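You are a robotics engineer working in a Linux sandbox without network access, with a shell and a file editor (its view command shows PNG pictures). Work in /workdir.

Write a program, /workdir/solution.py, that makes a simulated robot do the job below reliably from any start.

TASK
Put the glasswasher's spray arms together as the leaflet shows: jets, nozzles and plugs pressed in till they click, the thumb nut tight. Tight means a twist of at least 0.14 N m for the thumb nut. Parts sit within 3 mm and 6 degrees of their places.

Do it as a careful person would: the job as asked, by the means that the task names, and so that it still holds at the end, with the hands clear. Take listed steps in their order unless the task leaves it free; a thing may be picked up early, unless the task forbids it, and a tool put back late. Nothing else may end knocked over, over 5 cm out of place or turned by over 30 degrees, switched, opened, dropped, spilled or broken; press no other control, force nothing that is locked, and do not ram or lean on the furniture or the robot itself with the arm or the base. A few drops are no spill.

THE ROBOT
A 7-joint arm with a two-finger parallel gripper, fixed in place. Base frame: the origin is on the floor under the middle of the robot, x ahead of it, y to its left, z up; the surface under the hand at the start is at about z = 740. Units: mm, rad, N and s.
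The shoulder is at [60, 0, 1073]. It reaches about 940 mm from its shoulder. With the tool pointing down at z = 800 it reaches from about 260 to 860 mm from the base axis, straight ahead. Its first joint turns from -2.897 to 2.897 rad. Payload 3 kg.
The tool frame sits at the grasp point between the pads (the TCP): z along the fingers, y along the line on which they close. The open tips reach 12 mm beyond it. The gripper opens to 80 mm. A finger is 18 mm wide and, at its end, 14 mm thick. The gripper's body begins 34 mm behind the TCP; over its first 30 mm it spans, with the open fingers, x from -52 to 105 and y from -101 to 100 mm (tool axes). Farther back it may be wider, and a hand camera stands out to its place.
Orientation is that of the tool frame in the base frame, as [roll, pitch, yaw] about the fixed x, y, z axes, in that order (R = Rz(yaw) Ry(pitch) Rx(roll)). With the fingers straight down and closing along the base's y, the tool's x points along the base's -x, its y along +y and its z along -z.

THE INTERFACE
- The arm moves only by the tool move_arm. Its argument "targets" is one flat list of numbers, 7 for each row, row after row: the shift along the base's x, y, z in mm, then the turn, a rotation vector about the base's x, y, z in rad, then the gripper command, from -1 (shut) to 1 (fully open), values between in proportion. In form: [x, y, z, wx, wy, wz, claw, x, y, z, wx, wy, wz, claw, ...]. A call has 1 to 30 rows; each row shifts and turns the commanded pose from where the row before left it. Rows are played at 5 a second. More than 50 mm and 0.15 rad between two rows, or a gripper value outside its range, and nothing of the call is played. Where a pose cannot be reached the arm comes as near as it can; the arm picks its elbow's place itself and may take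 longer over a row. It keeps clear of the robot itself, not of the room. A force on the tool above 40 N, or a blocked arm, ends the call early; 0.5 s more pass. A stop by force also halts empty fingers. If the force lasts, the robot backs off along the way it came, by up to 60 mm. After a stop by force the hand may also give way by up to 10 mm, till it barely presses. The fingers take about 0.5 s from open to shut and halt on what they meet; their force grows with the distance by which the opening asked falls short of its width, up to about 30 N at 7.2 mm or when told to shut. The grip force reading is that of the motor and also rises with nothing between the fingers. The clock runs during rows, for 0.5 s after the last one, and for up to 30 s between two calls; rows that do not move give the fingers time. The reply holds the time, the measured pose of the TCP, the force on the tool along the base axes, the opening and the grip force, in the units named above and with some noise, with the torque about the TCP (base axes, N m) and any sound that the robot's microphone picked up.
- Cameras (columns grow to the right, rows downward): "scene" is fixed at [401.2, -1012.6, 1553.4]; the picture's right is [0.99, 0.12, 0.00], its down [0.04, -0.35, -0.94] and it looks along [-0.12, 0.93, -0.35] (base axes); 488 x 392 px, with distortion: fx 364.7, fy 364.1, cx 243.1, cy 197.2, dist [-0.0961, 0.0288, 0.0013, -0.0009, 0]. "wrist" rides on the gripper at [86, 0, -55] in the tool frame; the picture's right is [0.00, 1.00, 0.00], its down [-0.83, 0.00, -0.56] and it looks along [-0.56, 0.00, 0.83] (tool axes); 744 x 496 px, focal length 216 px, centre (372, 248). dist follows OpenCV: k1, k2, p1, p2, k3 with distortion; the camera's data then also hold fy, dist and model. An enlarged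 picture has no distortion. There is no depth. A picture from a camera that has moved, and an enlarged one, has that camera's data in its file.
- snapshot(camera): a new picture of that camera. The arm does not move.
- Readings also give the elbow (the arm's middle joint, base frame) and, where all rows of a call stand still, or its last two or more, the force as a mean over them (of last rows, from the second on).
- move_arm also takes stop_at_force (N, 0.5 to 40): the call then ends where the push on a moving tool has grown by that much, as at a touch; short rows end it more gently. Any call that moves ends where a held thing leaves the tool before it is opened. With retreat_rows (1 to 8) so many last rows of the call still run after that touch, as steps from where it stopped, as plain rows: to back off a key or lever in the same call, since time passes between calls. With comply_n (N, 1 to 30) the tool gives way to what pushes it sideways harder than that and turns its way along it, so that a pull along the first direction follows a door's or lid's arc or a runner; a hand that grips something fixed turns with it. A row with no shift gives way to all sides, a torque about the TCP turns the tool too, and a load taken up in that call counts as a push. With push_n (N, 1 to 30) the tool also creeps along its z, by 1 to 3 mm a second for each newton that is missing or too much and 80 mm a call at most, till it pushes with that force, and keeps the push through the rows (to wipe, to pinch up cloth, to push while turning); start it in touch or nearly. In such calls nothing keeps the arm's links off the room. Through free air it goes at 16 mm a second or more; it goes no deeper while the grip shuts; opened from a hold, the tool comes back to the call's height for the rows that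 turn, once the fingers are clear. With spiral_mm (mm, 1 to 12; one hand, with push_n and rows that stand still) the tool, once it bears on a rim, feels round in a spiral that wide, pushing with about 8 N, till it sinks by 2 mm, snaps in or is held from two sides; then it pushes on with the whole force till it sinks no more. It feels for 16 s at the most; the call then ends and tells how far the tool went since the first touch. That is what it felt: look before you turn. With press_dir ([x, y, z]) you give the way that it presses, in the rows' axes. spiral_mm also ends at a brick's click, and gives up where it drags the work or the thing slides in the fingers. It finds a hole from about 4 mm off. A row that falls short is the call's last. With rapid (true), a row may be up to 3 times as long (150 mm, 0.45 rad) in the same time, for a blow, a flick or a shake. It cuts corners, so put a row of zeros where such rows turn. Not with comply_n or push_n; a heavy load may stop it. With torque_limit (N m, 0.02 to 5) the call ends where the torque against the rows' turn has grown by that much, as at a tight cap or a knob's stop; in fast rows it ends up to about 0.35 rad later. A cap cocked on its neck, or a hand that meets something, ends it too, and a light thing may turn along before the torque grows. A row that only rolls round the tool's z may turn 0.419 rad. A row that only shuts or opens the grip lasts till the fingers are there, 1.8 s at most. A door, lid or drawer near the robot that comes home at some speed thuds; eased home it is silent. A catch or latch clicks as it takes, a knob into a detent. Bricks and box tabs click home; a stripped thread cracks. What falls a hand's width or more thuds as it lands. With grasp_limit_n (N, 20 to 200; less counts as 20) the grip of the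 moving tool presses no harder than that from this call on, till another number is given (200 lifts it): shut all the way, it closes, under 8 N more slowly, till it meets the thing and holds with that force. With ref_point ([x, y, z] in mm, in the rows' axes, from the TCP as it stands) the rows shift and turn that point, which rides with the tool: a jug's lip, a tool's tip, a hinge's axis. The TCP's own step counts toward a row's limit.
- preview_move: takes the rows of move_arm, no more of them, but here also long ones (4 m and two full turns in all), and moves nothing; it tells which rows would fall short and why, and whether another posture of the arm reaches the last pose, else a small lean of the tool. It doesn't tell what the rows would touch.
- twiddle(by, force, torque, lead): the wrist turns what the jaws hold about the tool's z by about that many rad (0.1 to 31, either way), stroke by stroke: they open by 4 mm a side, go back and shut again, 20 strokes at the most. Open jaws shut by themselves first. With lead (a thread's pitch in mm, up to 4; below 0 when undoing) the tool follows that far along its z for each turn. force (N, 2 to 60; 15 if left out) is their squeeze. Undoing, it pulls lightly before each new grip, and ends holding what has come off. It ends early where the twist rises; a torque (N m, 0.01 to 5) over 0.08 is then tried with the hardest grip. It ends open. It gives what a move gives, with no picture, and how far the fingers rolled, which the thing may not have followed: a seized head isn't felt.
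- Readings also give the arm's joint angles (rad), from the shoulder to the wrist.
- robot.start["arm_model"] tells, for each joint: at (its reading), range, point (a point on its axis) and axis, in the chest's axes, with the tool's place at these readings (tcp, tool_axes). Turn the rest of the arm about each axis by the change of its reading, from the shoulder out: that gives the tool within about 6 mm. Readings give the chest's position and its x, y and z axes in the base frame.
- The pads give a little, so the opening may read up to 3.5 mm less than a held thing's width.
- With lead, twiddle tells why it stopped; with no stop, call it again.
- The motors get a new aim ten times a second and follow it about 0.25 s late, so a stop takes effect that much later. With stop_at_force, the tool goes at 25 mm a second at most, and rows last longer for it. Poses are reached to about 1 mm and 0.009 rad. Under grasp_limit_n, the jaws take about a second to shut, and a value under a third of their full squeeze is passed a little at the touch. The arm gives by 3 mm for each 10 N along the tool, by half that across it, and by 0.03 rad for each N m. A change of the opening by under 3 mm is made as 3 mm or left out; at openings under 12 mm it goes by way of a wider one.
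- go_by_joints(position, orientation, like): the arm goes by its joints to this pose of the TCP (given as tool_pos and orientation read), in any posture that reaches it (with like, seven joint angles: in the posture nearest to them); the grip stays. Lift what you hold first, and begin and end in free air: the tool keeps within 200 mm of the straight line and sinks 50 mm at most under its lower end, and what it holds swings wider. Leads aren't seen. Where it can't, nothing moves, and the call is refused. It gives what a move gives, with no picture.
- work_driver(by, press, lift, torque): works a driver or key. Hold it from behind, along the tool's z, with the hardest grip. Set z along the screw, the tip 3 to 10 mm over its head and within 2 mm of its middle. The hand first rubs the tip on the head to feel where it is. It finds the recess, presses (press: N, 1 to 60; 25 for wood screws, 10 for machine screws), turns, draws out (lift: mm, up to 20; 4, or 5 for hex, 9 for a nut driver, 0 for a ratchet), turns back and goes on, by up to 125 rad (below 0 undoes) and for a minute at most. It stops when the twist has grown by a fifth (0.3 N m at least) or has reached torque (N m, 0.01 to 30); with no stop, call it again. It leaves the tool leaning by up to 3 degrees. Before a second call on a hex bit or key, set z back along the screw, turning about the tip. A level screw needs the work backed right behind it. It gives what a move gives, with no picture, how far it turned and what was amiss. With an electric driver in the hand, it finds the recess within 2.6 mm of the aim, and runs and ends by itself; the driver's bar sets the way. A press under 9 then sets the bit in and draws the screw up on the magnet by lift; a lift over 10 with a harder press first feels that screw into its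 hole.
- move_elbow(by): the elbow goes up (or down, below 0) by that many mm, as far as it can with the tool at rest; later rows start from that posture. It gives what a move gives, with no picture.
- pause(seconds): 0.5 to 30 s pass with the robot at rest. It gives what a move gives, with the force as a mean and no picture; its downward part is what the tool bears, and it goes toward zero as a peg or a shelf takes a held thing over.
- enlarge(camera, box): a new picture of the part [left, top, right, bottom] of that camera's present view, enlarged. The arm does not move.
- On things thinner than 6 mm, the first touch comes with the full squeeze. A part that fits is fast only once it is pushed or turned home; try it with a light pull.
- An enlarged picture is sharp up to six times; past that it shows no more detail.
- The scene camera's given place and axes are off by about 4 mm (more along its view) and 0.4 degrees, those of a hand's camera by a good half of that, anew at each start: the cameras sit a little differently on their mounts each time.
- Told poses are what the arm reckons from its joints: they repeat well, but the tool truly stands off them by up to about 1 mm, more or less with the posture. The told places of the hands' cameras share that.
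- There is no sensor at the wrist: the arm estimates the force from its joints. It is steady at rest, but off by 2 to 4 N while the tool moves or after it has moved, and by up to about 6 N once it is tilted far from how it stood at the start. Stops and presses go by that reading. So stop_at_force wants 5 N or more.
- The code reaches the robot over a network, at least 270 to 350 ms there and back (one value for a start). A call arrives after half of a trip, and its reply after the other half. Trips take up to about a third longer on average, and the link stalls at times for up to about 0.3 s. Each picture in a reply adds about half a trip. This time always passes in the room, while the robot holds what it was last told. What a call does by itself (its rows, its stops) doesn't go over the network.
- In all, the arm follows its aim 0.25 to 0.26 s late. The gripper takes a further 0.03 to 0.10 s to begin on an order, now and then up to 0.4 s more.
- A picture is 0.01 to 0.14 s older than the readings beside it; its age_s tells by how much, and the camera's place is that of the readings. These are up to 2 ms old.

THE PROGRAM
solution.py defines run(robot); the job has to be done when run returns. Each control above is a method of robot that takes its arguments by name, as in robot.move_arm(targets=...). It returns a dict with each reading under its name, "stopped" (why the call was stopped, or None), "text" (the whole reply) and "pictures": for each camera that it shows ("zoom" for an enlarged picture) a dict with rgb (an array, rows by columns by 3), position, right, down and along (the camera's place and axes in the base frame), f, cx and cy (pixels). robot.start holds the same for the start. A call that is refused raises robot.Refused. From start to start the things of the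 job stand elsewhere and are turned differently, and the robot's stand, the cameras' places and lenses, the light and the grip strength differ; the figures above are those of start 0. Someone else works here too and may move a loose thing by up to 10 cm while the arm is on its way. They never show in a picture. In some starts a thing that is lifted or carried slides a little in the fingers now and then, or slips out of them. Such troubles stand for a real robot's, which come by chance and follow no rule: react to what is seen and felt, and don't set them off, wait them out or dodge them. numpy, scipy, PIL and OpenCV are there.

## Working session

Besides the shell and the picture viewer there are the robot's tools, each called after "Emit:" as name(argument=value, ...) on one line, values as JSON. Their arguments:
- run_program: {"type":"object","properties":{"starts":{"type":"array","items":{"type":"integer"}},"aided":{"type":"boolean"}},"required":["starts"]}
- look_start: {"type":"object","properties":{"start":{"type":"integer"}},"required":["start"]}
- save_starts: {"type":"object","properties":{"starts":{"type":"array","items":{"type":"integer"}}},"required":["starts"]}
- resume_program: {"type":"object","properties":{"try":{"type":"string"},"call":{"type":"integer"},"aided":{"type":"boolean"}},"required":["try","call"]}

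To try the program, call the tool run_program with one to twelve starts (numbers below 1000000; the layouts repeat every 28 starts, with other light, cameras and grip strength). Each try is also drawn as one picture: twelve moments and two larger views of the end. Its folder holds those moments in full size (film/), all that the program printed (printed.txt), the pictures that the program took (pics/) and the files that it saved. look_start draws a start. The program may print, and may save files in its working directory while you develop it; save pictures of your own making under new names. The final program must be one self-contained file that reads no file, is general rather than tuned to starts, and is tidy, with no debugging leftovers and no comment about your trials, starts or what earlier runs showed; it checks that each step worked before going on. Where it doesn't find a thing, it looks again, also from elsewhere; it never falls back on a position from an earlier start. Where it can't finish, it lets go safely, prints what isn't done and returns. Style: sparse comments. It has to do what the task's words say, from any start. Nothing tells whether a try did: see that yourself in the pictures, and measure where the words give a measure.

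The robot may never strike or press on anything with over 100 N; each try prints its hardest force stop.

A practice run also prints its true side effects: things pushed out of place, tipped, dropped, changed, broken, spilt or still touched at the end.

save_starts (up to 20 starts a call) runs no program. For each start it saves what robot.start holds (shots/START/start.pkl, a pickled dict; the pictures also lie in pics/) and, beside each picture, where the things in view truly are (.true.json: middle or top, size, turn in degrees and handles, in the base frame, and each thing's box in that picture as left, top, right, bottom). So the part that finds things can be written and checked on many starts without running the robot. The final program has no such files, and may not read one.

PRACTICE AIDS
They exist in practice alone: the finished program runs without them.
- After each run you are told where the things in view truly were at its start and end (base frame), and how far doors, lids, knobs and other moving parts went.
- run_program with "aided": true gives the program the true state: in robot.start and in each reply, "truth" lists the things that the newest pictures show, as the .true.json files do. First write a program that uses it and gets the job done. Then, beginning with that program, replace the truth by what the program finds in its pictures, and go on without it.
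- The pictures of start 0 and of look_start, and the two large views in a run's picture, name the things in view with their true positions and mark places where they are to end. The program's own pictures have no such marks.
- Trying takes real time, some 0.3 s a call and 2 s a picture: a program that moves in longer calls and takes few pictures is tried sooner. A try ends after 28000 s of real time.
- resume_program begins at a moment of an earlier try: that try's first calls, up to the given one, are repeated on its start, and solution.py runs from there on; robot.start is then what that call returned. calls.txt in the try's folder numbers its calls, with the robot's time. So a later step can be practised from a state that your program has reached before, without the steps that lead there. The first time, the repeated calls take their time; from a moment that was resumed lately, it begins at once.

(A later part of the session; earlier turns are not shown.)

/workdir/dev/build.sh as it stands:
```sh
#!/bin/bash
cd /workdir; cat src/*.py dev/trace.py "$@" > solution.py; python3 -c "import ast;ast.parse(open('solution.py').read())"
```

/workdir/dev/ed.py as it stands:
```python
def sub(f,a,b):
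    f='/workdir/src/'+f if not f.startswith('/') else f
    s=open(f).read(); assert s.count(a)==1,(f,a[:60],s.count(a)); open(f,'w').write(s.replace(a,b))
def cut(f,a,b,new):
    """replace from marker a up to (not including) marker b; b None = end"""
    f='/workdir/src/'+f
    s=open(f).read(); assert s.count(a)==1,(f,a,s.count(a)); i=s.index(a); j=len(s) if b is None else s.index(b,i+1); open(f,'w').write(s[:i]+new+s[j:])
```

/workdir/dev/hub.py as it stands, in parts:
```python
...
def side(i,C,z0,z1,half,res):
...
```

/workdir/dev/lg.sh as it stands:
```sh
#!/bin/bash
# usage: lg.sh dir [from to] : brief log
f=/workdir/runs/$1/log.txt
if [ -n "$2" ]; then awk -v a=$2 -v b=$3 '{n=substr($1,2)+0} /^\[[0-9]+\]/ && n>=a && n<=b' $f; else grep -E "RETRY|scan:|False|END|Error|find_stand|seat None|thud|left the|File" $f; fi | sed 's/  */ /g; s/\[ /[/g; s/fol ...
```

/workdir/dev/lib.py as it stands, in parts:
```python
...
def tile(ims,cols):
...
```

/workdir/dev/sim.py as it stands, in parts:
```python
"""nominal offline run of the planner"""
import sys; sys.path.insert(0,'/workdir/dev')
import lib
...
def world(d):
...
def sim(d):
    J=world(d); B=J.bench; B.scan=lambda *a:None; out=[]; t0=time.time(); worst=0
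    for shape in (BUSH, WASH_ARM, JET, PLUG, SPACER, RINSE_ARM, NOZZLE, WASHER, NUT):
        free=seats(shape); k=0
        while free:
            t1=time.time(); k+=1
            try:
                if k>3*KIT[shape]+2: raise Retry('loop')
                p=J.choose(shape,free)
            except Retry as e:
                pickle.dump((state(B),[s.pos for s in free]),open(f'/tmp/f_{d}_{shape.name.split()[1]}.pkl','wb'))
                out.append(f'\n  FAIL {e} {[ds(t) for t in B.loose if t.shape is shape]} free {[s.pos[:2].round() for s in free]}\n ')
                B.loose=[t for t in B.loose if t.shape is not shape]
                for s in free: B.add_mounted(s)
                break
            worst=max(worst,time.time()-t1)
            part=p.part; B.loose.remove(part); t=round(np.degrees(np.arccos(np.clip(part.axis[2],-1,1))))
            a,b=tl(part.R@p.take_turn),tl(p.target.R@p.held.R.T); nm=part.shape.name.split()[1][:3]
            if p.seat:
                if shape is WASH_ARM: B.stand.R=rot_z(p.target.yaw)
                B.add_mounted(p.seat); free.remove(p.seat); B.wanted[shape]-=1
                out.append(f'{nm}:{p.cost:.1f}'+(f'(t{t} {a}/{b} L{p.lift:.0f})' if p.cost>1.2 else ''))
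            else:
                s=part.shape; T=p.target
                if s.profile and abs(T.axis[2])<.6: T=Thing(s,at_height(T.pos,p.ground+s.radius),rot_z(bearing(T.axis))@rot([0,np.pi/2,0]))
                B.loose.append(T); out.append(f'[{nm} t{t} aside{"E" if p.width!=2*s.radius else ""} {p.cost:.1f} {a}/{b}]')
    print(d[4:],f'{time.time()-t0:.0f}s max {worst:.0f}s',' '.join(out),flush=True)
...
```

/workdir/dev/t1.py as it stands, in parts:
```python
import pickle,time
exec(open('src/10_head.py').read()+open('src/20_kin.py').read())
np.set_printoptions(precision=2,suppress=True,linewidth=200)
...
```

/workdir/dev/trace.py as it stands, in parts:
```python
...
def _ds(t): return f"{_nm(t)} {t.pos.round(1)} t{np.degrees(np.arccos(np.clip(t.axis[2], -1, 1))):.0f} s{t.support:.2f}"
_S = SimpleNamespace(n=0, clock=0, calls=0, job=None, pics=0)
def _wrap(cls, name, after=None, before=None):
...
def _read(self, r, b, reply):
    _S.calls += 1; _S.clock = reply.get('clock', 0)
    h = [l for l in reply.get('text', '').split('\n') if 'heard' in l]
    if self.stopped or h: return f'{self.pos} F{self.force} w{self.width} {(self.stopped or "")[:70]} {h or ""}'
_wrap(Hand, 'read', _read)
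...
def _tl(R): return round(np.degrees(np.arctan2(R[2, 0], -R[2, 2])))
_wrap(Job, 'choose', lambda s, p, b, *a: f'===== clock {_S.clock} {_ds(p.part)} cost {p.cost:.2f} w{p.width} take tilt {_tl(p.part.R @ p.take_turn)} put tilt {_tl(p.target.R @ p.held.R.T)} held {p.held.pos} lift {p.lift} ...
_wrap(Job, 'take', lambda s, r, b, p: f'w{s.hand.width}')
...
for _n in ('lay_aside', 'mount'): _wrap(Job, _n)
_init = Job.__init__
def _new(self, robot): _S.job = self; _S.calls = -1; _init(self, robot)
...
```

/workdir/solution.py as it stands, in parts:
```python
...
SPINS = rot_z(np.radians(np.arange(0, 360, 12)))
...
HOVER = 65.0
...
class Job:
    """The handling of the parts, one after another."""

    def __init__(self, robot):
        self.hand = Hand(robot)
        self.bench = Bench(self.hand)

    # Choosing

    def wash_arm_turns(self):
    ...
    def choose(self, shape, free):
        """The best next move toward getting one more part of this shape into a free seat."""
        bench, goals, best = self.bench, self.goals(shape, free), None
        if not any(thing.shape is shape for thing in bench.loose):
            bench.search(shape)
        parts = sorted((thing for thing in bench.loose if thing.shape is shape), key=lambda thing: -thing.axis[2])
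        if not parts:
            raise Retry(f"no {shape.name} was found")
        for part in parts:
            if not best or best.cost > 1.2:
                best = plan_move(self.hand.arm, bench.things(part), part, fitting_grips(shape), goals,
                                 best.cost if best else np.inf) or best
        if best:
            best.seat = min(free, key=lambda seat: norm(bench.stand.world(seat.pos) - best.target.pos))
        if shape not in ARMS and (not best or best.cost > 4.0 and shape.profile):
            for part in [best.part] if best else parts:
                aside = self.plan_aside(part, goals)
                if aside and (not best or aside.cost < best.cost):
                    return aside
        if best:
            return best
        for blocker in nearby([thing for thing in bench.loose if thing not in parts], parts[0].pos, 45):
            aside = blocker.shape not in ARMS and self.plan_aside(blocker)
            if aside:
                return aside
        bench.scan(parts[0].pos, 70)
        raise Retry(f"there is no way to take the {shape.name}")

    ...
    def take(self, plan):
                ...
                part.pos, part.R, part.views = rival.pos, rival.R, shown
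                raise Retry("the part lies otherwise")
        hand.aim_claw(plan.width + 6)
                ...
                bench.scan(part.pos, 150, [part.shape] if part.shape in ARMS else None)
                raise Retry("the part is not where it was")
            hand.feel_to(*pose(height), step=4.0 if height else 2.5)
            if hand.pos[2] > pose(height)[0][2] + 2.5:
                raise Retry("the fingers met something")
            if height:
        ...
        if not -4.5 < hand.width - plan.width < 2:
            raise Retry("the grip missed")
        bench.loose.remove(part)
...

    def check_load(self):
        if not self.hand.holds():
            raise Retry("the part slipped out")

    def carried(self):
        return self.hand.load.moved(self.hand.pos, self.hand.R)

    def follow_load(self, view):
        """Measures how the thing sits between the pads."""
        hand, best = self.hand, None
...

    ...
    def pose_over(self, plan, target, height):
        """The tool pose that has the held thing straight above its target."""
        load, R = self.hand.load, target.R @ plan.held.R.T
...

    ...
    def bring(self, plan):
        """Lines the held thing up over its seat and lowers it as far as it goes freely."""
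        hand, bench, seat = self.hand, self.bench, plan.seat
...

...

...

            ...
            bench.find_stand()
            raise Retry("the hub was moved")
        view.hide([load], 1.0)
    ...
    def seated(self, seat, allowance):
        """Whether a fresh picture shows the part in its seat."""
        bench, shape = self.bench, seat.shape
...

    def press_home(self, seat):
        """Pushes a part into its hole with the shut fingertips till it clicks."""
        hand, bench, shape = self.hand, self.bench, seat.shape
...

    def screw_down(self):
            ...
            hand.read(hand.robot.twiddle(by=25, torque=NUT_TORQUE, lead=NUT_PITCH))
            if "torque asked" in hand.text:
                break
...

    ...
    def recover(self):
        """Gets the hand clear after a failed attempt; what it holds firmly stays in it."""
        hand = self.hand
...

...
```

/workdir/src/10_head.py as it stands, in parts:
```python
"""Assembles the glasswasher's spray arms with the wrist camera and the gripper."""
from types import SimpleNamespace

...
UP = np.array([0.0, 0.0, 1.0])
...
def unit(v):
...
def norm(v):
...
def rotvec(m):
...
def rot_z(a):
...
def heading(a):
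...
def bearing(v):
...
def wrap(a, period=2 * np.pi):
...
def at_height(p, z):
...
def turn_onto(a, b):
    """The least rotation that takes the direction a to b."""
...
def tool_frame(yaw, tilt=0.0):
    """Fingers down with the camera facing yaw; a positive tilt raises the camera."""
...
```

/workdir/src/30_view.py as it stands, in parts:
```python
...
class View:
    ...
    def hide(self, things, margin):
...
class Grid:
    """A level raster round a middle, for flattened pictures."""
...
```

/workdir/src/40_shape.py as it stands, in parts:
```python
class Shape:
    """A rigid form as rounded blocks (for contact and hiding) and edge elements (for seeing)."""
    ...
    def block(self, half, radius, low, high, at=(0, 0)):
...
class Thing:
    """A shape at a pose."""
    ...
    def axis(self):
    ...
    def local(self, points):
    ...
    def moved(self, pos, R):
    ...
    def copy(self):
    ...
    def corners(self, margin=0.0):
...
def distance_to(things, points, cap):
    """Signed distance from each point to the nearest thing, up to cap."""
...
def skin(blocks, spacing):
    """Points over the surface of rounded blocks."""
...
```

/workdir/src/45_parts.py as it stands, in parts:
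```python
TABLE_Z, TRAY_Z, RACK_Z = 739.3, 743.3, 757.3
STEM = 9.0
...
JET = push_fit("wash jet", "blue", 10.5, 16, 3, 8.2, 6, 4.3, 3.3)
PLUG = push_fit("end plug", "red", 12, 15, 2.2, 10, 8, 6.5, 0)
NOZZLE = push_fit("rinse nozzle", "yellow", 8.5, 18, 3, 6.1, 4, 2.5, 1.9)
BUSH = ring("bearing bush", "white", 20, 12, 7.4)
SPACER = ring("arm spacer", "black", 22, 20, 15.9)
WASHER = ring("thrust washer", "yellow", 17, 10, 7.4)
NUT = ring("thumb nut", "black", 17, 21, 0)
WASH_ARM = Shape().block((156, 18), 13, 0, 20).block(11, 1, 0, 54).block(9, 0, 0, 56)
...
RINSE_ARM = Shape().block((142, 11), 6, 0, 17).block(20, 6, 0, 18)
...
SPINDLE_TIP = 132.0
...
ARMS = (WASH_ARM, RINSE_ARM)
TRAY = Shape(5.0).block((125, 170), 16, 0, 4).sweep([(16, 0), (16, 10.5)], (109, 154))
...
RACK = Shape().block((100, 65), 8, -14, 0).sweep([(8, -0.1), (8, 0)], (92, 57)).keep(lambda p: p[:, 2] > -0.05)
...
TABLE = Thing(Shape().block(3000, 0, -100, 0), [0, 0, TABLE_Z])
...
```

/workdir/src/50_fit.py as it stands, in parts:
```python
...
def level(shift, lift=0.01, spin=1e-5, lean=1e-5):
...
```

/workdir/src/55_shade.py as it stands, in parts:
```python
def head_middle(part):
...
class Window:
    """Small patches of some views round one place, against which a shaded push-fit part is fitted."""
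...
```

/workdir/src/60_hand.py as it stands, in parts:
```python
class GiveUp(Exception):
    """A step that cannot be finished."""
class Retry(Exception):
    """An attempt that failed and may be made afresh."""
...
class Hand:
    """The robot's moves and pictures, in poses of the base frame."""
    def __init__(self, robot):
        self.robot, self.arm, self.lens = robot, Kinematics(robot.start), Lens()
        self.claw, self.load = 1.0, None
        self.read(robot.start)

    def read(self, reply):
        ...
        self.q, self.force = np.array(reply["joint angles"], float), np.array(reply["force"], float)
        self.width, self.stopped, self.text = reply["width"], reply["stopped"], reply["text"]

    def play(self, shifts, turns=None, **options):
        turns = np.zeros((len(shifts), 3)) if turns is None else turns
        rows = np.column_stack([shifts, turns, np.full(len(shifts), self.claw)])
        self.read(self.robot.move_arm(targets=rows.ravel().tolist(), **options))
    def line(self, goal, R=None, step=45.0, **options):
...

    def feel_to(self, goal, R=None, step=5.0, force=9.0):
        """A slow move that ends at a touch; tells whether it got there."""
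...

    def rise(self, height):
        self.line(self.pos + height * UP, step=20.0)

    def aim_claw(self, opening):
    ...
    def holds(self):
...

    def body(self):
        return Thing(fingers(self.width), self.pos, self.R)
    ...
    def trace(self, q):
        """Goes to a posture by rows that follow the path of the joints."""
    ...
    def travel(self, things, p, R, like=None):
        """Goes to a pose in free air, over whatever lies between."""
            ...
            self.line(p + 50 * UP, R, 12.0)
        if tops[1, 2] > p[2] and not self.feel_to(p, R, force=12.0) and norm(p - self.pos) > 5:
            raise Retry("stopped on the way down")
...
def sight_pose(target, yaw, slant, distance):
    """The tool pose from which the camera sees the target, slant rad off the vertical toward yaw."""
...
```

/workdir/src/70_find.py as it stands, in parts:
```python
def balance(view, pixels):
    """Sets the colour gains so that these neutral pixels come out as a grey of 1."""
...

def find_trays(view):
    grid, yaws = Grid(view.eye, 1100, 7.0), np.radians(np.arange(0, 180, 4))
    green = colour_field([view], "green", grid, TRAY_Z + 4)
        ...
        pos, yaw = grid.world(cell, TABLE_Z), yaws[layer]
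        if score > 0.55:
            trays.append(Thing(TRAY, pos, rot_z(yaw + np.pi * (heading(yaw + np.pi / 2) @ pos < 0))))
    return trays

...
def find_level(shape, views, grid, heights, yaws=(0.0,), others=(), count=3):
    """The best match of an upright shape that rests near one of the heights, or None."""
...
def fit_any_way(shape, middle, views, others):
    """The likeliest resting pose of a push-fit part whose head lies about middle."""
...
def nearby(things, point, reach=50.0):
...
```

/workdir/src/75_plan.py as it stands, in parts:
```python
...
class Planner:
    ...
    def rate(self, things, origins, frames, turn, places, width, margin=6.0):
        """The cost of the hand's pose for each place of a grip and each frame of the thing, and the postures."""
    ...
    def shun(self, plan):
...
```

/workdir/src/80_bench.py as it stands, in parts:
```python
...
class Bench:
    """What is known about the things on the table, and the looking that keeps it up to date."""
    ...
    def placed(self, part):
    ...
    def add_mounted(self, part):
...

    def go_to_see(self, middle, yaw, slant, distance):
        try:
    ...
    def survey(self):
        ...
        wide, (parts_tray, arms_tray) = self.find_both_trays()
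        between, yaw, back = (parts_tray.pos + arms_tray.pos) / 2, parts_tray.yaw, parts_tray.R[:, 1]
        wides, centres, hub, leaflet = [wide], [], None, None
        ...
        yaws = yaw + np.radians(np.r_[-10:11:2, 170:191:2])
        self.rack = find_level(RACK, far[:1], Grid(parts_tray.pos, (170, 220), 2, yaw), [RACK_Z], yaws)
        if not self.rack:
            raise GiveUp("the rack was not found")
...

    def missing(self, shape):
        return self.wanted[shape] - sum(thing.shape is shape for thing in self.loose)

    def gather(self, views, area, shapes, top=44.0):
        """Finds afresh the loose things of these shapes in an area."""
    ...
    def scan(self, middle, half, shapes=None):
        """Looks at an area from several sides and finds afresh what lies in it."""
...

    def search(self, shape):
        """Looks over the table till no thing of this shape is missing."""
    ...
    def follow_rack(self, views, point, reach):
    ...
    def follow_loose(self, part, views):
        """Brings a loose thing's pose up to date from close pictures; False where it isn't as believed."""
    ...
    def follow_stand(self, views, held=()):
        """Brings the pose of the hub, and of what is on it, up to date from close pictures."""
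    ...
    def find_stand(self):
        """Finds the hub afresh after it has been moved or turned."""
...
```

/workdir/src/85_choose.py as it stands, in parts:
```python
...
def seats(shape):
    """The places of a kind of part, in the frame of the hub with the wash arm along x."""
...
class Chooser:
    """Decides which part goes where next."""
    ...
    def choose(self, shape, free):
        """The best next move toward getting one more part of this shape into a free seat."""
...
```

```bash
cd /workdir; cat > src/90_job.py <<'E'
NUT_PITCH, NUT_TORQUE = 1.25, 0.22
ORDER = (BUSH, WASH_ARM, JET, PLUG, SPACER, RINSE_ARM, NOZZLE, WASHER, NUT)


class Job:
    """The handling of the parts, one after another."""

    def __init__(self, robot):
        self.hand = Hand(robot)
        self.bench = Bench(self.hand)
        self.chooser = Chooser(self.bench)
        self.plan, self.doubts = None, []

    def next_plan(self, shape, free):
        bench = self.bench
        if not bench.all_of(shape):
            bench.search(shape)
        if not bench.all_of(shape):
            raise Retry(f"no {shape.name} was found")
        plan = self.chooser.choose(shape, free)
        if not plan:
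            bench.rescan(bench.all_of(shape)[0], 70)
            raise Retry(f"there is no way to take the {shape.name}")
        return plan

    def close_up(self, thing, reach):
        return self.hand.look(thing.world(skin([[0, 0, 8, reach, reach, 16, 0]], 2 * reach)))

    def take_pose(self, height):
        plan = self.plan
        return plan.part.world(plan.take_at) + height * UP, plan.part.R @ plan.take_turn

    def take(self):
        hand, bench, part, grip = self.hand, self.bench, self.plan.part, self.plan.grip
        reach = 150 if part.shape in ARMS else 42
        hand.travel(bench.things(), *self.take_pose(HOVER), self.plan.take_q)
        bench.missed_at, views = part.pos, [self.close_up(part, reach)]
        bench.follow_rack(views, part.pos, 25)
        if part.shape.profile:
            shown = part.views + views
            rival = fit_any_way(part.shape, head_middle(part), shown, nearby(bench.things(part), part.pos))
            if rival.support > 0.85 and rival.axis @ part.axis < np.cos(0.2):
                part.pos, part.R, part.views = rival.pos, rival.R, shown
                raise Retry("the part lies otherwise")
        hand.aim_claw(grip.width + 6)
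        for height in (24, 0):
            if not bench.follow_loose(part, views):
                hand.line(*self.take_pose(HOVER), 20.0)
                bench.rescan(part, 130)
                raise Retry("the part is not where it was")
            if not hand.feel_to(*self.take_pose(height), step=4.0 if height else 2.5, near=2.5):
                raise Retry("the fingers met something")
            if height:
                views.append(self.close_up(part, reach))
        hand.grip(0)
        if not -4.5 - 3 * (not grip.true) < hand.width - grip.width < 2.5:
            raise Retry("the grip missed")
        bench.loose.remove(part)
        hand.load = self.plan.held.copy()
        hand.line(hand.pos + 14 * UP, step=4.0)
        hand.check_load()
        hand.rise(HOVER - 14)
        hand.check_load()

    def follow_load(self, view):
        """Measures how the thing sits between the pads."""
        hand, best = self.hand, None
        shape, others = hand.load.shape, nearby(self.bench.things(), hand.pos, 120)
        give = np.array([2.5, 1.0, 2.5, 0.005, 0.08, 0.005])
        window = shape.profile and Window(shape, head_middle(hand.carried()), [view], others, 0.6)
        for slide in (0, 5, 10):
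            trial = hand.carried()
            trial.pos = trial.pos - slide * UP
            if window:
                window.fit(trial, 8, give, hand.R)
            else:
                fit(trial, [view], (4, 2.5, 1.5, 1, 0.8), give, axes=hand.R)
            best = trial if best is None or trial.support > best.support + 0.02 else best
            if best.support > (0.9 if window else 0.65):
                break
        if best.support > (0.7 if window else 0.4):
            hand.load = Thing(shape, (best.pos - hand.pos) @ hand.R, hand.R.T @ best.R)
            hand.load.support = best.support

    def pose_over(self, target, height):
        """The tool pose that has the held thing straight above its target."""
        load, R = self.hand.load, target.R @ self.plan.held.R.T
        R = turn_onto(R @ load.axis, target.axis) @ R
        if load.shape in ARMS:
            R = rot_z(wrap(target.yaw - bearing(R @ load.R[:, 0]))) @ R
        return target.pos + height * UP - R @ load.pos, R

    def let_go(self):
        hand = self.hand
        hand.grip(max(self.plan.grip.width, hand.width + 1) + 6)
        hand.load = None
        hand.line(hand.pos + 20 * UP, step=7.0)
        hand.rise(35)

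    def set_down(self, target, lift, posture):
        """Stands or lays the held thing on the ground or in a hole of the rack, and looks how it came to rest."""
        hand, bench = self.hand, self.bench
        hand.travel(bench.things(), *self.pose_over(target, HOVER), posture)
        hand.feel_to(*self.pose_over(target, 22))
        hand.check_load()
        if self.plan.grip.true:
            view, on_rack = hand.look(np.vstack([hand.carried().corners(10), target.corners(35)])), bench.rack.local(target.pos)
            self.follow_load(view)
            view.hide([hand.carried()], 1.0)
            bench.follow_rack([view], target.pos, 1)
            target.pos = bench.rack.world(on_rack)
        hand.feel_to(*self.pose_over(target, 11))
        hand.feel_to(*self.pose_over(target, lift - 0.5), step=1.5, force=6.0)
        hand.check_load()
        self.let_go()
        bench.missed_at = target.pos
        bench.rescan(target, 70)

    def put_back(self):
        self.set_down(self.plan.part.copy(), 1.0, self.plan.take_q)

    def height_over(self, seat):
        return self.bench.stand.local(self.hand.carried().pos)[2] - seat.pos[2]

    def bring(self):
        """Lines the held thing up over its seat and lowers it as far as it goes freely."""
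        hand, bench, plan, seat = self.hand, self.bench, self.plan, self.plan.seat
        shape, spin = seat.shape, bench.stand.R.T @ plan.target.R
        entry = STEM if shape.profile else SPINDLE_TIP - seat.pos[2]
        reach = 48 if shape.profile else 150 if shape in ARMS else 75

        def pose(height):
            return self.pose_over(Thing(shape, bench.stand.world(seat.pos), bench.stand.R @ spin), height)

        def look(views):
            hand.check_load()
            around = bench.stand.world(seat.pos + skin([[0, 0, 0, reach, reach, 10, 0]], 2 * reach))
            view = hand.look(np.vstack([around, hand.carried().corners(6)]))
            self.follow_load(view)
            if not bench.follow_stand(views + [view], [hand.carried()]):
                hand.rise(40)
                bench.find_stand()
                raise Retry("the hub was moved")
            view.hide([hand.carried()], 1.0)
            return view

        p, R = pose(entry + 40)
        hand.travel(bench.things(), p + (40 * R[:, 1] if shape in ARMS else 0), R, plan.put_q)
        first = look([])
        hand.line(*pose(entry + 25), step=12.0)
        for _ in range(4):
            hand.feel_to(*pose(entry + 5))
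            look([first])
            p, R = pose(entry + 5)
            if norm(p - hand.pos) > 3 or norm(rotvec(R @ hand.R.T)) > 0.06:
                continue
            hand.line(*pose(entry + 2.5), step=2.0)
            if shape is NUT:
                hand.feel_to(*pose(entry - 4), step=1.0, force=6.0)
                return
            if hand.feel_to(*pose(entry - 7), step=1.5, near=3.0, tries=1):
                hand.feel_to(*pose(plan.lift), step=1.5 if shape.profile else 3.0, force=9.0 if shape.profile else 12.0)
            hand.check_load()
            if self.height_over(seat) < max(plan.lift + 2.5, 5.0):
                return
            hand.line(hand.pos + (entry + 5 - self.height_over(seat)) * UP, step=5.0)
        hand.rise(40)
        raise Retry(f"the {shape.name} does not go into its place")

    def seated(self, seat, allowance):
        """Whether a fresh picture shows the part in its seat."""
        bench, shape = self.bench, seat.shape
        view = self.close_up(bench.placed(seat), 150 if shape in ARMS else 50)
        bench.follow_stand([view], [bench.placed(seat)])
        part = bench.placed(seat)
        others = nearby(bench.things(), part.pos, 170)
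        if shape.profile:
            trial = Window(shape, head_middle(part), [view], others, 0.7).fit(part.copy(), 8, level(0.4, 3, 0.02, 0.02))
        else:
            trial = fit(part.copy(), [view], (4, 3, 2, 1.5, 1), level(1, 3, 0.1 if shape in ARMS else 1e-5), others)
        return trial.support > (0.7 if shape.profile else 0.4) and norm(trial.pos - part.pos) < allowance

    def confirm(self, seat, allowance):
        """Makes sure that a part is in its seat, from other sides if need be."""
        bench, part = self.bench, self.bench.placed(seat)
        if self.seated(seat, allowance):
            return True
        obstacles = [Thing(Shape().block(160 if seat.shape in ARMS else 25, 0, 0, 100), part.pos)]
        return any(bench.go_to_see(part.pos, turn, 0.5, 330 if seat.shape in ARMS else 230, obstacles)
                   and self.seated(seat, allowance) for turn in (0.0, 1.5, -1.5))

    def press_home(self, seat):
        """Pushes a part into its hole with the shut fingertips till it clicks."""
        hand, bench, planner = self.hand, self.bench, self.chooser.planner
        things, top, options = bench.things(), seat.pos + (seat.shape.high + 1) * UP, []
        for tilt in (0, 0.15, -0.15, 0.3, -0.3, 0.5):
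            turn = tool_frame(0.0, tilt)
            place = turn @ [8.0 * np.sign(tilt), 0, -12]
            costs, postures = planner.rate(things, bench.stand.world(top), SPINS, turn, place[None], 0.0, 0.0)
            costs = costs[0] + 3 * abs(tilt) + 0.3 * (tilt != 0) + 0.1 * np.abs(postures - hand.q).max(1)
            options += [(cost, spin @ place, spin @ turn, q) for cost, spin, q in zip(costs, SPINS, postures)]
        cost, place, R, q = min(options, key=lambda option: option[0])
        if not np.isfinite(cost):
            return
        hand.aim_claw(0)
        hover = (things + [bench.placed(seat)], bench.stand.world(top) + place + 30 * UP, R, q)
        hand.travel(*hover)
        if not self.confirm(seat, 5.0):
            raise Retry(f"the {seat.shape.name} is not in its hole")
        if norm(hand.pos - hover[1]) > 10:
            hand.travel(*hover)
        goal, clicks = bench.stand.world(top) + place, hand.clicks
        planner.failed.append((goal, R))
        hand.feel_to(goal + 4 * UP, R)
        # Leaning the push toward the spindle keeps the hub from tipping.
        rest, push = hand.force[2], -0.1 * unit(at_height(goal - bench.stand.pos, 0)) * (norm(seat.pos[:2]) > 100) - UP
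        hand.line(goal, R, step=1.5)
        while hand.clicks == clicks and not hand.stopped and hand.force[2] - rest < 30 and hand.pos[2] > goal[2] - 8:
            hand.play(np.tile(push, (2, 1)))
        hand.rise(45)

    def screw_down(self):
        hand = self.hand
        for _ in range(5):
            hand.read(hand.robot.twiddle(by=25, torque=NUT_TORQUE, lead=NUT_PITCH))
            if "torque asked" in hand.text:
                break
        else:
            self.doubts.append("the thumb nut did not come tight")
        hand.aim_claw(hand.width)

    def mount(self):
        hand, bench, seat = self.hand, self.bench, self.plan.seat
        shape, clicks = seat.shape, hand.clicks
        self.bring()
        if shape is WASH_ARM:
            bench.stand.R = rot_z(hand.carried().yaw)
        bench.missed_at = bench.stand.world(seat.pos)
        if shape is NUT:
            self.screw_down()
        self.let_go()
        if shape.profile:
            for _ in range(3):
                if hand.clicks == clicks:
                    self.press_home(seat)
            if hand.clicks == clicks:
                self.doubts.append(f"a {shape.name} did not click")
        elif not self.confirm(seat, 3.0):
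            bench.search(shape)
            if bench.all_of(shape):
                raise Retry(f"the {shape.name} fell off")
            self.doubts.append(f"the {shape.name} was not seen in its place")
        bench.add_mounted(seat)
        bench.wanted[shape] -= 1

    def recover(self):
        """Gets the hand clear after a failed attempt; what it holds firmly stays in it."""
        hand, bench = self.hand, self.bench
        if hand.load and hand.holds():
            return
        if hand.load:
            bench.missed_at = hand.lost_at
        elif hand.holds():
            hand.grip(hand.width + 8)
        hand.load = None
        if hand.pos[2] < 880:
            hand.line(hand.pos + 20 * UP, step=7.0)
            hand.rise(45)
        if self.plan and bench.missing(self.plan.part.shape) > 0:
            bench.search(self.plan.part.shape)

    def fit_all(self, shape):
        hand, free, troubles, carried_troubles = self.hand, seats(shape), 0, 0
        while free:
            try:
                if not hand.load:
                    self.plan, carried_troubles = None, 0
                    self.plan = self.next_plan(shape, free)
                    self.take()
                if carried_troubles > 1:
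                    self.put_back()
                elif self.plan.seat:
                    self.mount()
                    free.remove(self.plan.seat)
                    troubles = -1
                else:
                    self.set_down(self.plan.target, self.plan.lift, self.plan.put_q)
                reason = f"the {shape.name} cannot be brought to its place"
            except Retry as trouble:
                reason, carried_troubles = str(trouble), carried_troubles + 1
                if self.plan:
                    self.chooser.planner.shun(self.plan)
                self.recover()
            troubles += 1
            if troubles > 12:
                raise GiveUp(reason)

    def stand_back(self):
        """Lets go of whatever is held and takes the hand clear."""
        hand = self.hand
        if hand.load:
            try:
                self.put_back()
            except Retry:
                hand.feel_to(at_height(hand.pos, TABLE_Z + 14))
                self.let_go()
        hand.rise(np.clip(1020 - hand.pos[2], 0, 150))


def run(robot):
    job = Job(robot)
    try:
        job.bench.survey()
        for shape in ORDER:
            job.fit_all(shape)
    except GiveUp as reason:
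        left = ", ".join(f"{count} x {shape.name}" for shape, count in job.bench.wanted.items() if count)
        job.doubts.append(f"{reason}; not fitted: {left}")
    job.stand_back()
    print("Not done: " + "; ".join(job.doubts) if job.doubts else "The spray arms are assembled.")
E
cat > /tmp/e.py <<'E'
import sys; sys.path.insert(0,'/workdir/dev')
from ed import *
f='60_hand.py'
sub(f,'''        self.claw, self.load = 1.0, None
''','''        self.claw, self.load, self.clicks, self.lost_at = 1.0, None, 0, None
''')
sub(f,'''reply["width"], reply["stopped"], reply["text"]
''','''reply["width"], reply["stopped"], reply["text"]
        self.clicks += "heard:" in self.text and "snap" in self.text.split("heard:")[1]
        if self.load and self.holds():
            self.lost_at = self.pos
''')
cut(f,'    def feel_to(','    def rise(','''    def feel_to(self, goal, R=None, step=5.0, force=9.0, near=1.5, tries=2):
        """A slow move that ends at a touch which is felt on every try; tells whether it got there."""
        for _ in range(tries):
            self.line(goal, R, step, stop_at_force=force)
            if norm(goal - self.pos) < near:
                return True
        return False

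''')
sub(f,'''    def body(self):''','''    def check_load(self):
        if not self.holds():
            raise Retry("the part slipped out")

    def carried(self):
        return self.load.moved(self.pos, self.R)

    def body(self):''')
sub(f,'''not self.feel_to(p, R, force=12.0) and norm(p - self.pos) > 5:''','''not self.feel_to(p, R, force=12.0, near=5.0):''')
f='80_bench.py'
cut(f,'    def go_to_see(','''        between, yaw, back''','''    def all_of(self, shape):
        return [thing for thing in self.loose if thing.shape is shape]

    def missing(self, shape):
        return self.wanted[shape] - len(self.all_of(shape))

    def go_to_see(self, middle, yaw, slant, distance, obstacles=()):
        """Takes the camera to about that viewpoint, or to one near it that the arm can reach."""
        for lean, scale in ((0, 1), (0, 0.88), (-0.15, 1), (-0.15, 0.8), (0.15, 0.85)):
            pose = sight_pose(middle, bearing(middle - self.foot) + yaw, slant + lean, distance * scale)
            try:
                self.hand.travel([*self.things(), *obstacles], *pose)
                return True
            except Retry:
                continue
        return False

    def find_both_trays(self):
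        """Wide pictures from high up till two trays are seen side by side."""
        hand, trays, views = self.hand, [], []
        first = bearing(hand.pos - self.foot)
        ways = [way for way in first + 0.55 * np.arange(-6, 7) if abs(way) < 2.8]
        while ways:
            lead = bearing(trays[0].pos - self.foot) if trays else first
            way = ways.pop(int(np.argmin(np.abs(np.array(ways) - lead - 0.1))))
            try:
                hand.travel([TABLE], self.foot + 420 * heading(way) + 1240 * UP, tool_frame(way, 0.05))
            except Retry:
                continue
            views.append(hand.look())
            balance(views[-1], views[-1].raw[465:])
            trays = sorted(trays + find_trays(views[-1], self.foot), key=lambda tray: -tray.support)
            for one, other in itertools.combinations(trays, 2):
                if 300 < norm(one.pos - other.pos) < 800 and abs(wrap(one.yaw - other.yaw)) < 0.5:
                    return views[-1], sorted([one, other], key=lambda tray: wrap(bearing(tray.pos - self.foot) - way))
        raise GiveUp("the two trays were not found")

    def survey(self):
        hand = self.hand
        wide, (parts_tray, arms_tray) = self.find_both_trays()
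''')
sub(f,'''    def missing(self, shape):
        return self.wanted[shape] - sum(thing.shape is shape for thing in self.loose)

''','')
sub(f,'''        self.rack = find_level(RACK, far[:1], Grid(parts_tray.pos, (170, 220), 2, yaw), [RACK_Z], yaws)
''','''        racks = (find_level(RACK, [view], Grid(parts_tray.pos, (170, 220), 2, yaw), [RACK_Z], yaws) for view in far)
        self.rack = next(filter(None, racks), None)
''')
sub(f,'''    def search(self, shape):''','''    def rescan(self, thing, half):
        self.scan(thing.pos, *((260, [thing.shape]) if thing.shape in ARMS else (half,)))

    def search(self, shape):''')
f='70_find.py'
sub(f,'''def find_trays(view):
    grid, yaws = Grid(view.eye, 1100, 7.0)''','''def find_trays(view, foot):
    grid, yaws = Grid(foot, 1150, 7.0)''')
sub(f,'''        if score > 0.55:
            trays.append(Thing(TRAY, pos, rot_z(yaw + np.pi * (heading(yaw + np.pi / 2) @ pos < 0))))
''','''        if score > 0.55 and 250 < norm((pos - foot)[:2]) < 1000:
            trays.append(Thing(TRAY, pos, rot_z(yaw + np.pi * (heading(yaw + np.pi / 2) @ (pos - foot) < 0))))
            trays[-1].support = score
''')
sub('10_head.py','from types import','import itertools\nfrom types import')
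f='/workdir/dev/trace.py'
cut(f,"_wrap(Job, 'choose'","_init = Job","""_wrap(Job, 'next_plan', lambda s, p, b, *a: f'===== clock {_S.clock} {_ds(p.part)} cost {p.cost:.2f} w{p.grip.width:.0f} tilts {_tl(p.part.R @ p.take_turn)}/{_tl(p.target.R @ p.held.R.T)} held {p.held.pos.round(0)} lift {p.lift} seat {p.seat.pos[:2].round(0) if p.seat else None} at {p.target.pos.round(0)}')
_wrap(Job, 'take', lambda s, r, b: f'w{s.hand.width}')
_wrap(Job, 'follow_load', lambda s, r, b, v: f'd{s.hand.load.pos - b.pos} r{np.degrees(rotvec(s.hand.load.R @ b.R.T))} s{s.hand.load.support:.2f}', lambda s, v: s.hand.load.copy())
_wrap(Job, 'bring', lambda s, r, b: f'height {s.height_over(s.plan.seat):.1f} F{s.hand.force}')
_wrap(Job, 'seated', lambda s, r, b, *a: f'{r} {_ds(_S.fit)} d{_S.fit.pos - s.bench.placed(a[0]).pos}')
_wrap(Job, 'screw_down', lambda s, r, b: s.hand.text.replace('\\n', ' | ')[:500])
_wrap(Hand, 'trace', lambda s, r, b, q: 'REFUSED go_by_joints')
_wrap(Window, 'fit', lambda s, r, b, *a, **k: setattr(_S, 'fit', r))
_fit = fit
def fit(*a, **k): _S.fit = _fit(*a, **k); return _S.fit
for _n in ('set_down', 'mount', 'put_back'): _wrap(Job, _n)
""")
sub(f,"if self.stopped or h: return","if self.stopped or h or 'rolled' in self.text: return")
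f='/workdir/dev/sim.py'
sub(f,'p=J.choose(shape,free)','p=J.next_plan(shape,free)')
sub(f,'at_height(T.pos,p.ground+s.radius)','at_height(T.pos,s.radius+(TRAY_Z if distance_to(B.trays,at_height(T.pos,TABLE_Z+2),1.)<0 else TABLE_Z))')
sub(f,'''{"E" if p.width!=2*s.radius else ""}''','''{"" if p.grip.true else "G"}{"RACK" if T.axis[2]>.99 and s.profile else ""}''')
sub(f,'f\'{nm}:{p.cost:.1f}\'+(f\'(t{t} {a}/{b} L{p.lift:.0f})\' if p.cost>1.2 else \'\')','f\'{nm}:{p.cost:.1f}(t{t} {a}/{b} L{p.lift:.0f})\' if p.cost>1.2 else nm[0]')
E
python3 /tmp/e.py; sed -i 's/seat None|thud/seat None|REFUSED|screw_down|thud/' dev/lg.sh; rm -f /tmp/f_*; export OMP_NUM_THREADS=1; (timeout 560 python3 dev/sim.py 021_start{28,31,32,33,34} > /tmp/o1 2>&1 & timeout 560 python3 dev/sim.py 021_start{35,36,37,38,39} > /tmp/o2 2>&1; wait); cat /tmp/o1 /tmp/o2
```

```text
Traceback (most recent call last):
  File "/workdir/dev/sim.py", line 44, in <module>
    for d in sys.argv[1:]: sim(d)
                           ~~~^^^
  File "/workdir/dev/sim.py", line 24, in sim
    p=J.choose(shape,free)
      ^^^^^^^^
AttributeError: 'Job' object has no attribute 'choose'. Did you mean: 'chooser'?
Traceback (most recent call last):
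  File "/workdir/dev/sim.py", line 44, in <module>
    for d in sys.argv[1:]: sim(d)
                           ~~~^^^
  File "/workdir/dev/sim.py", line 24, in sim
    p=J.choose(shape,free)
      ^^^^^^^^
AttributeError: 'Job' object has no attribute 'choose'. Did you mean: 'chooser'?Traceback (most recent call last):
  File "/tmp/e.py", line 97, in <module>
    cut(f,"_wrap(Job, 'choose'","_init = Job","""_wrap(Job, 'next_plan', lambda s, p, b, *a: f'===== clock {_S.clock} {_ds(p.part)} cost {p.cost:.2f} w{p.grip.width:.0f} tilts {_tl(p.part.R @ p.take_turn)}/{_tl(p.target.R @ p.held.R.T)} held {p.held.pos.round(0)} lift {p.lift} seat {p.seat.pos[:2].round(0) if p.seat else None} at {p.target.pos.round(0)}')
    ~~~^^^^^^^^^^^^^^^^^^^^^^^^^^^^^^^^^^^^^^^^^^^^^^^^^^^^^^^^^^^^^^^^^^^^^^^^^^^^^^^^^^^^^^^^^^^^^^^^^^^^^^^^^^^^^^^^^^^^^^^^^^^^^^^^^^^^^^^^^^^^^^^^^^^^^^^^^^^^^^^^^^^^^^^^^^^^^^^^^^^^^^^^^^^^^^^^^^^^^^^^^^^^^^^^^^^^^^^^^^^^^^^^^^^^^^^^^^^^^^^^^^^^^^^^^^^^^^^^^^^^^^^^^^^^^^^^^^^^^^^^^^^^^^^^^^^^^^^^^^^^^^^^^^^^^^^^^^^^^^^^^^^^^^^^^^^^^^^^^^^^^^^^^^^^^^
    _wrap(Job, 'take', lambda s, r, b: f'w{s.hand.width}')
    ^^^^^^^^^^^^^^^^^^^^^^^^^^^^^^^^^^^^^^^^^^^^^^^^^^^^^^
    ...<8 lines>...
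    for _n in ('set_down', 'mount', 'put_back'): _wrap(Job, _n)
    ^^^^^^^^^^^^^^^^^^^^^^^^^^^^^^^^^^^^^^^^^^^^^^^^^^^^^^^^^^^
    """)
    ^^^^
  File "/workdir/dev/ed.py", line 7, in cut
    s=open(f).read(); assert s.count(a)==1,(f,a,s.count(a)); i=s.index(a); j=len(s) if b is None else s.index(b,i+1); open(f,'w').write(s[:i]+new+s[j:])
      ~~~~^^^
FileNotFoundError: [Errno 2] No such file or directory: '/workdir/src//workdir/dev/trace.py'
```

```bash
cd /workdir; sed -i "s#^    f='/workdir/src/'+f\$#    f='/workdir/src/'+f if not f.startswith('/') else f#" dev/ed.py; python3 - <<'E'
s=open('/tmp/e.py').read(); i=s.index("f='/workdir/dev/trace.py'")
exec("import sys; sys.path.insert(0,'/workdir/dev')\nfrom ed import *\n"+s[i:])
E
export OMP_NUM_THREADS=1; (timeout 560 python3 dev/sim.py 021_start{28,31,32,33,34} > /tmp/o1 2>&1 & timeout 560 python3 dev/sim.py 021_start{35,36,37,38,39} > /tmp/o2 2>&1; wait); cat /tmp/o1 /tmp/o2
```

```text
start28 202s max 50s bus:2.8(t0 39/39 L1) a [jet t90 aside 1.0 0/0] jet:1.5(t90 -30/60 L3) j j j j j [plu t180 aside 2.1 45/-25] plu:1.4(t90 -22/68 L3) p s a [noz t91 asideG 2.1 0/0] noz:1.7(t90 38/-52 L3) [noz t91 asideG 1.6 17/17] noz:1.7(t90 -30/60 L3) [noz t94 asideG 1.4 0/0] noz:1.5(t90 -14/76 L3) [noz t91 asideG 1.7 17/17] noz:1.5(t90 -14/76 L3) w n
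start31 68s max 14s bus:2.5(t0 45/45 L1) a jet:3.0(t90 -6/84 L3) j j j j j p p s a [noz t89 asideG 1.4 17/17] noz:1.5(t90 -14/76 L3) [noz t89 asideG 1.5 17/17] noz:1.5(t90 -14/76 L3) n n w n
start32 105s max 23s bus:2.0(t0 45/45 L1) a jet:1.9(t89 -29/60 L4) jet:1.3(t89 -29/60 L3) j [jet t180 aside 1.7 -22/48] jet:1.6(t90 30/-60 L3) jet:3.1(t90 -6/84 L3) j [plu t133 aside 0.5 21/-23] plu:1.3(t90 -30/60 L3) p s a n n n n w n
start33 99s max 13s bus:2.7(t0 45/45 L1) a j j j j j jet:1.3(t0 -12/-12 L1) p p s arm:2.0(t0 -11/-11 L1) [noz t90 asideG 1.4 17/17] noz:1.6(t90 -22/68 L3) [noz t155 aside 1.4 35/-23] noz:1.7(t90 38/-52 L3) [noz t160 aside 2.0 36/-24] noz:1.5(t90 -14/76 L3) n was:1.8(t0 24/24 L1) [nut t0 aside 0.8 45/45] n
start34 73s max 20s bus:2.5(t0 45/45 L1) a jet:1.7(t2 39/39 L3) jet:1.8(t0 33/33 L1) j j j j [plu t130 aside 0.4 -3/38] plu:1.3(t90 -30/60 L3) p s a [noz t91 asideG 2.3 0/0] noz:1.5(t90 -14/76 L3) n n n was:1.5(t0 -24/-24 L1) [nut t0 aside 0.2 -30/-30] n
start35 274s max 80s bus:1.7(t0 52/52 L1) a jet:1.5(t89 -21/68 L3) jet:1.3(t89 -29/60 L3) [jet t180 aside 2.6 45/-31] jet:1.7(t90 -22/68 L3) [jet t90 aside 0.5 -23/-23] jet:1.7(t90 -22/68 L3) j j p p s a [noz t91 asideG 1.8 0/0] noz:1.5(t90 -14/76 L3) n [noz t94 asideG 4.7 34/34] noz:1.5(t90 -14/76 L3) [noz t89 asideG 1.7 17/17] noz:1.5(t90 -14/76 L3) w [nut t0 aside 0.2 -30/-30] n
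start36 96s max 23s bus:2.0(t0 45/45 L1) a j j j j j j [plu t180 aside 1.4 -30/46] plu:1.4(t90 -22/68 L3) p spa:1.6(t0 33/33 L11) a [noz t88 asideG 2.0 0/0] noz:1.5(t90 -14/76 L3) [noz t109 asideG 2.0 0/0] noz:1.5(t90 -14/76 L3) n n w [nut t0 aside 0.2 -30/-30] n
start37 105s max 25s bus:3.4(t0 12/12 L52) a [jet t180 aside 1.8 -23/48] jet:1.6(t90 30/-60 L3) j j j j j p p s a [noz t90 asideG 1.3 17/17] noz:1.5(t90 -22/68 L1) [noz t87 asideG 1.4 17/17] noz:1.6(t90 -22/68 L1) n n w n
```

```bash
cd /workdir; tail -2 /tmp/o2; dev/build.sh
```

```text
start36 96s max 23s bus:2.0(t0 45/45 L1) a j j j j j j [plu t180 aside 1.4 -30/46] plu:1.4(t90 -22/68 L3) p spa:1.6(t0 33/33 L11) a [noz t88 asideG 2.0 0/0] noz:1.5(t90 -14/76 L3) [noz t109 asideG 2.0 0/0] noz:1.5(t90 -14/76 L3) n n w [nut t0 aside 0.2 -30/-30] n
start37 105s max 25s bus:3.4(t0 12/12 L52) a [jet t180 aside 1.8 -23/48] jet:1.6(t90 30/-60 L3) j j j j j p p s a [noz t90 asideG 1.3 17/17] noz:1.5(t90 -22/68 L1) [noz t87 asideG 1.4 17/17] noz:1.6(t90 -22/68 L1) n n w n
```

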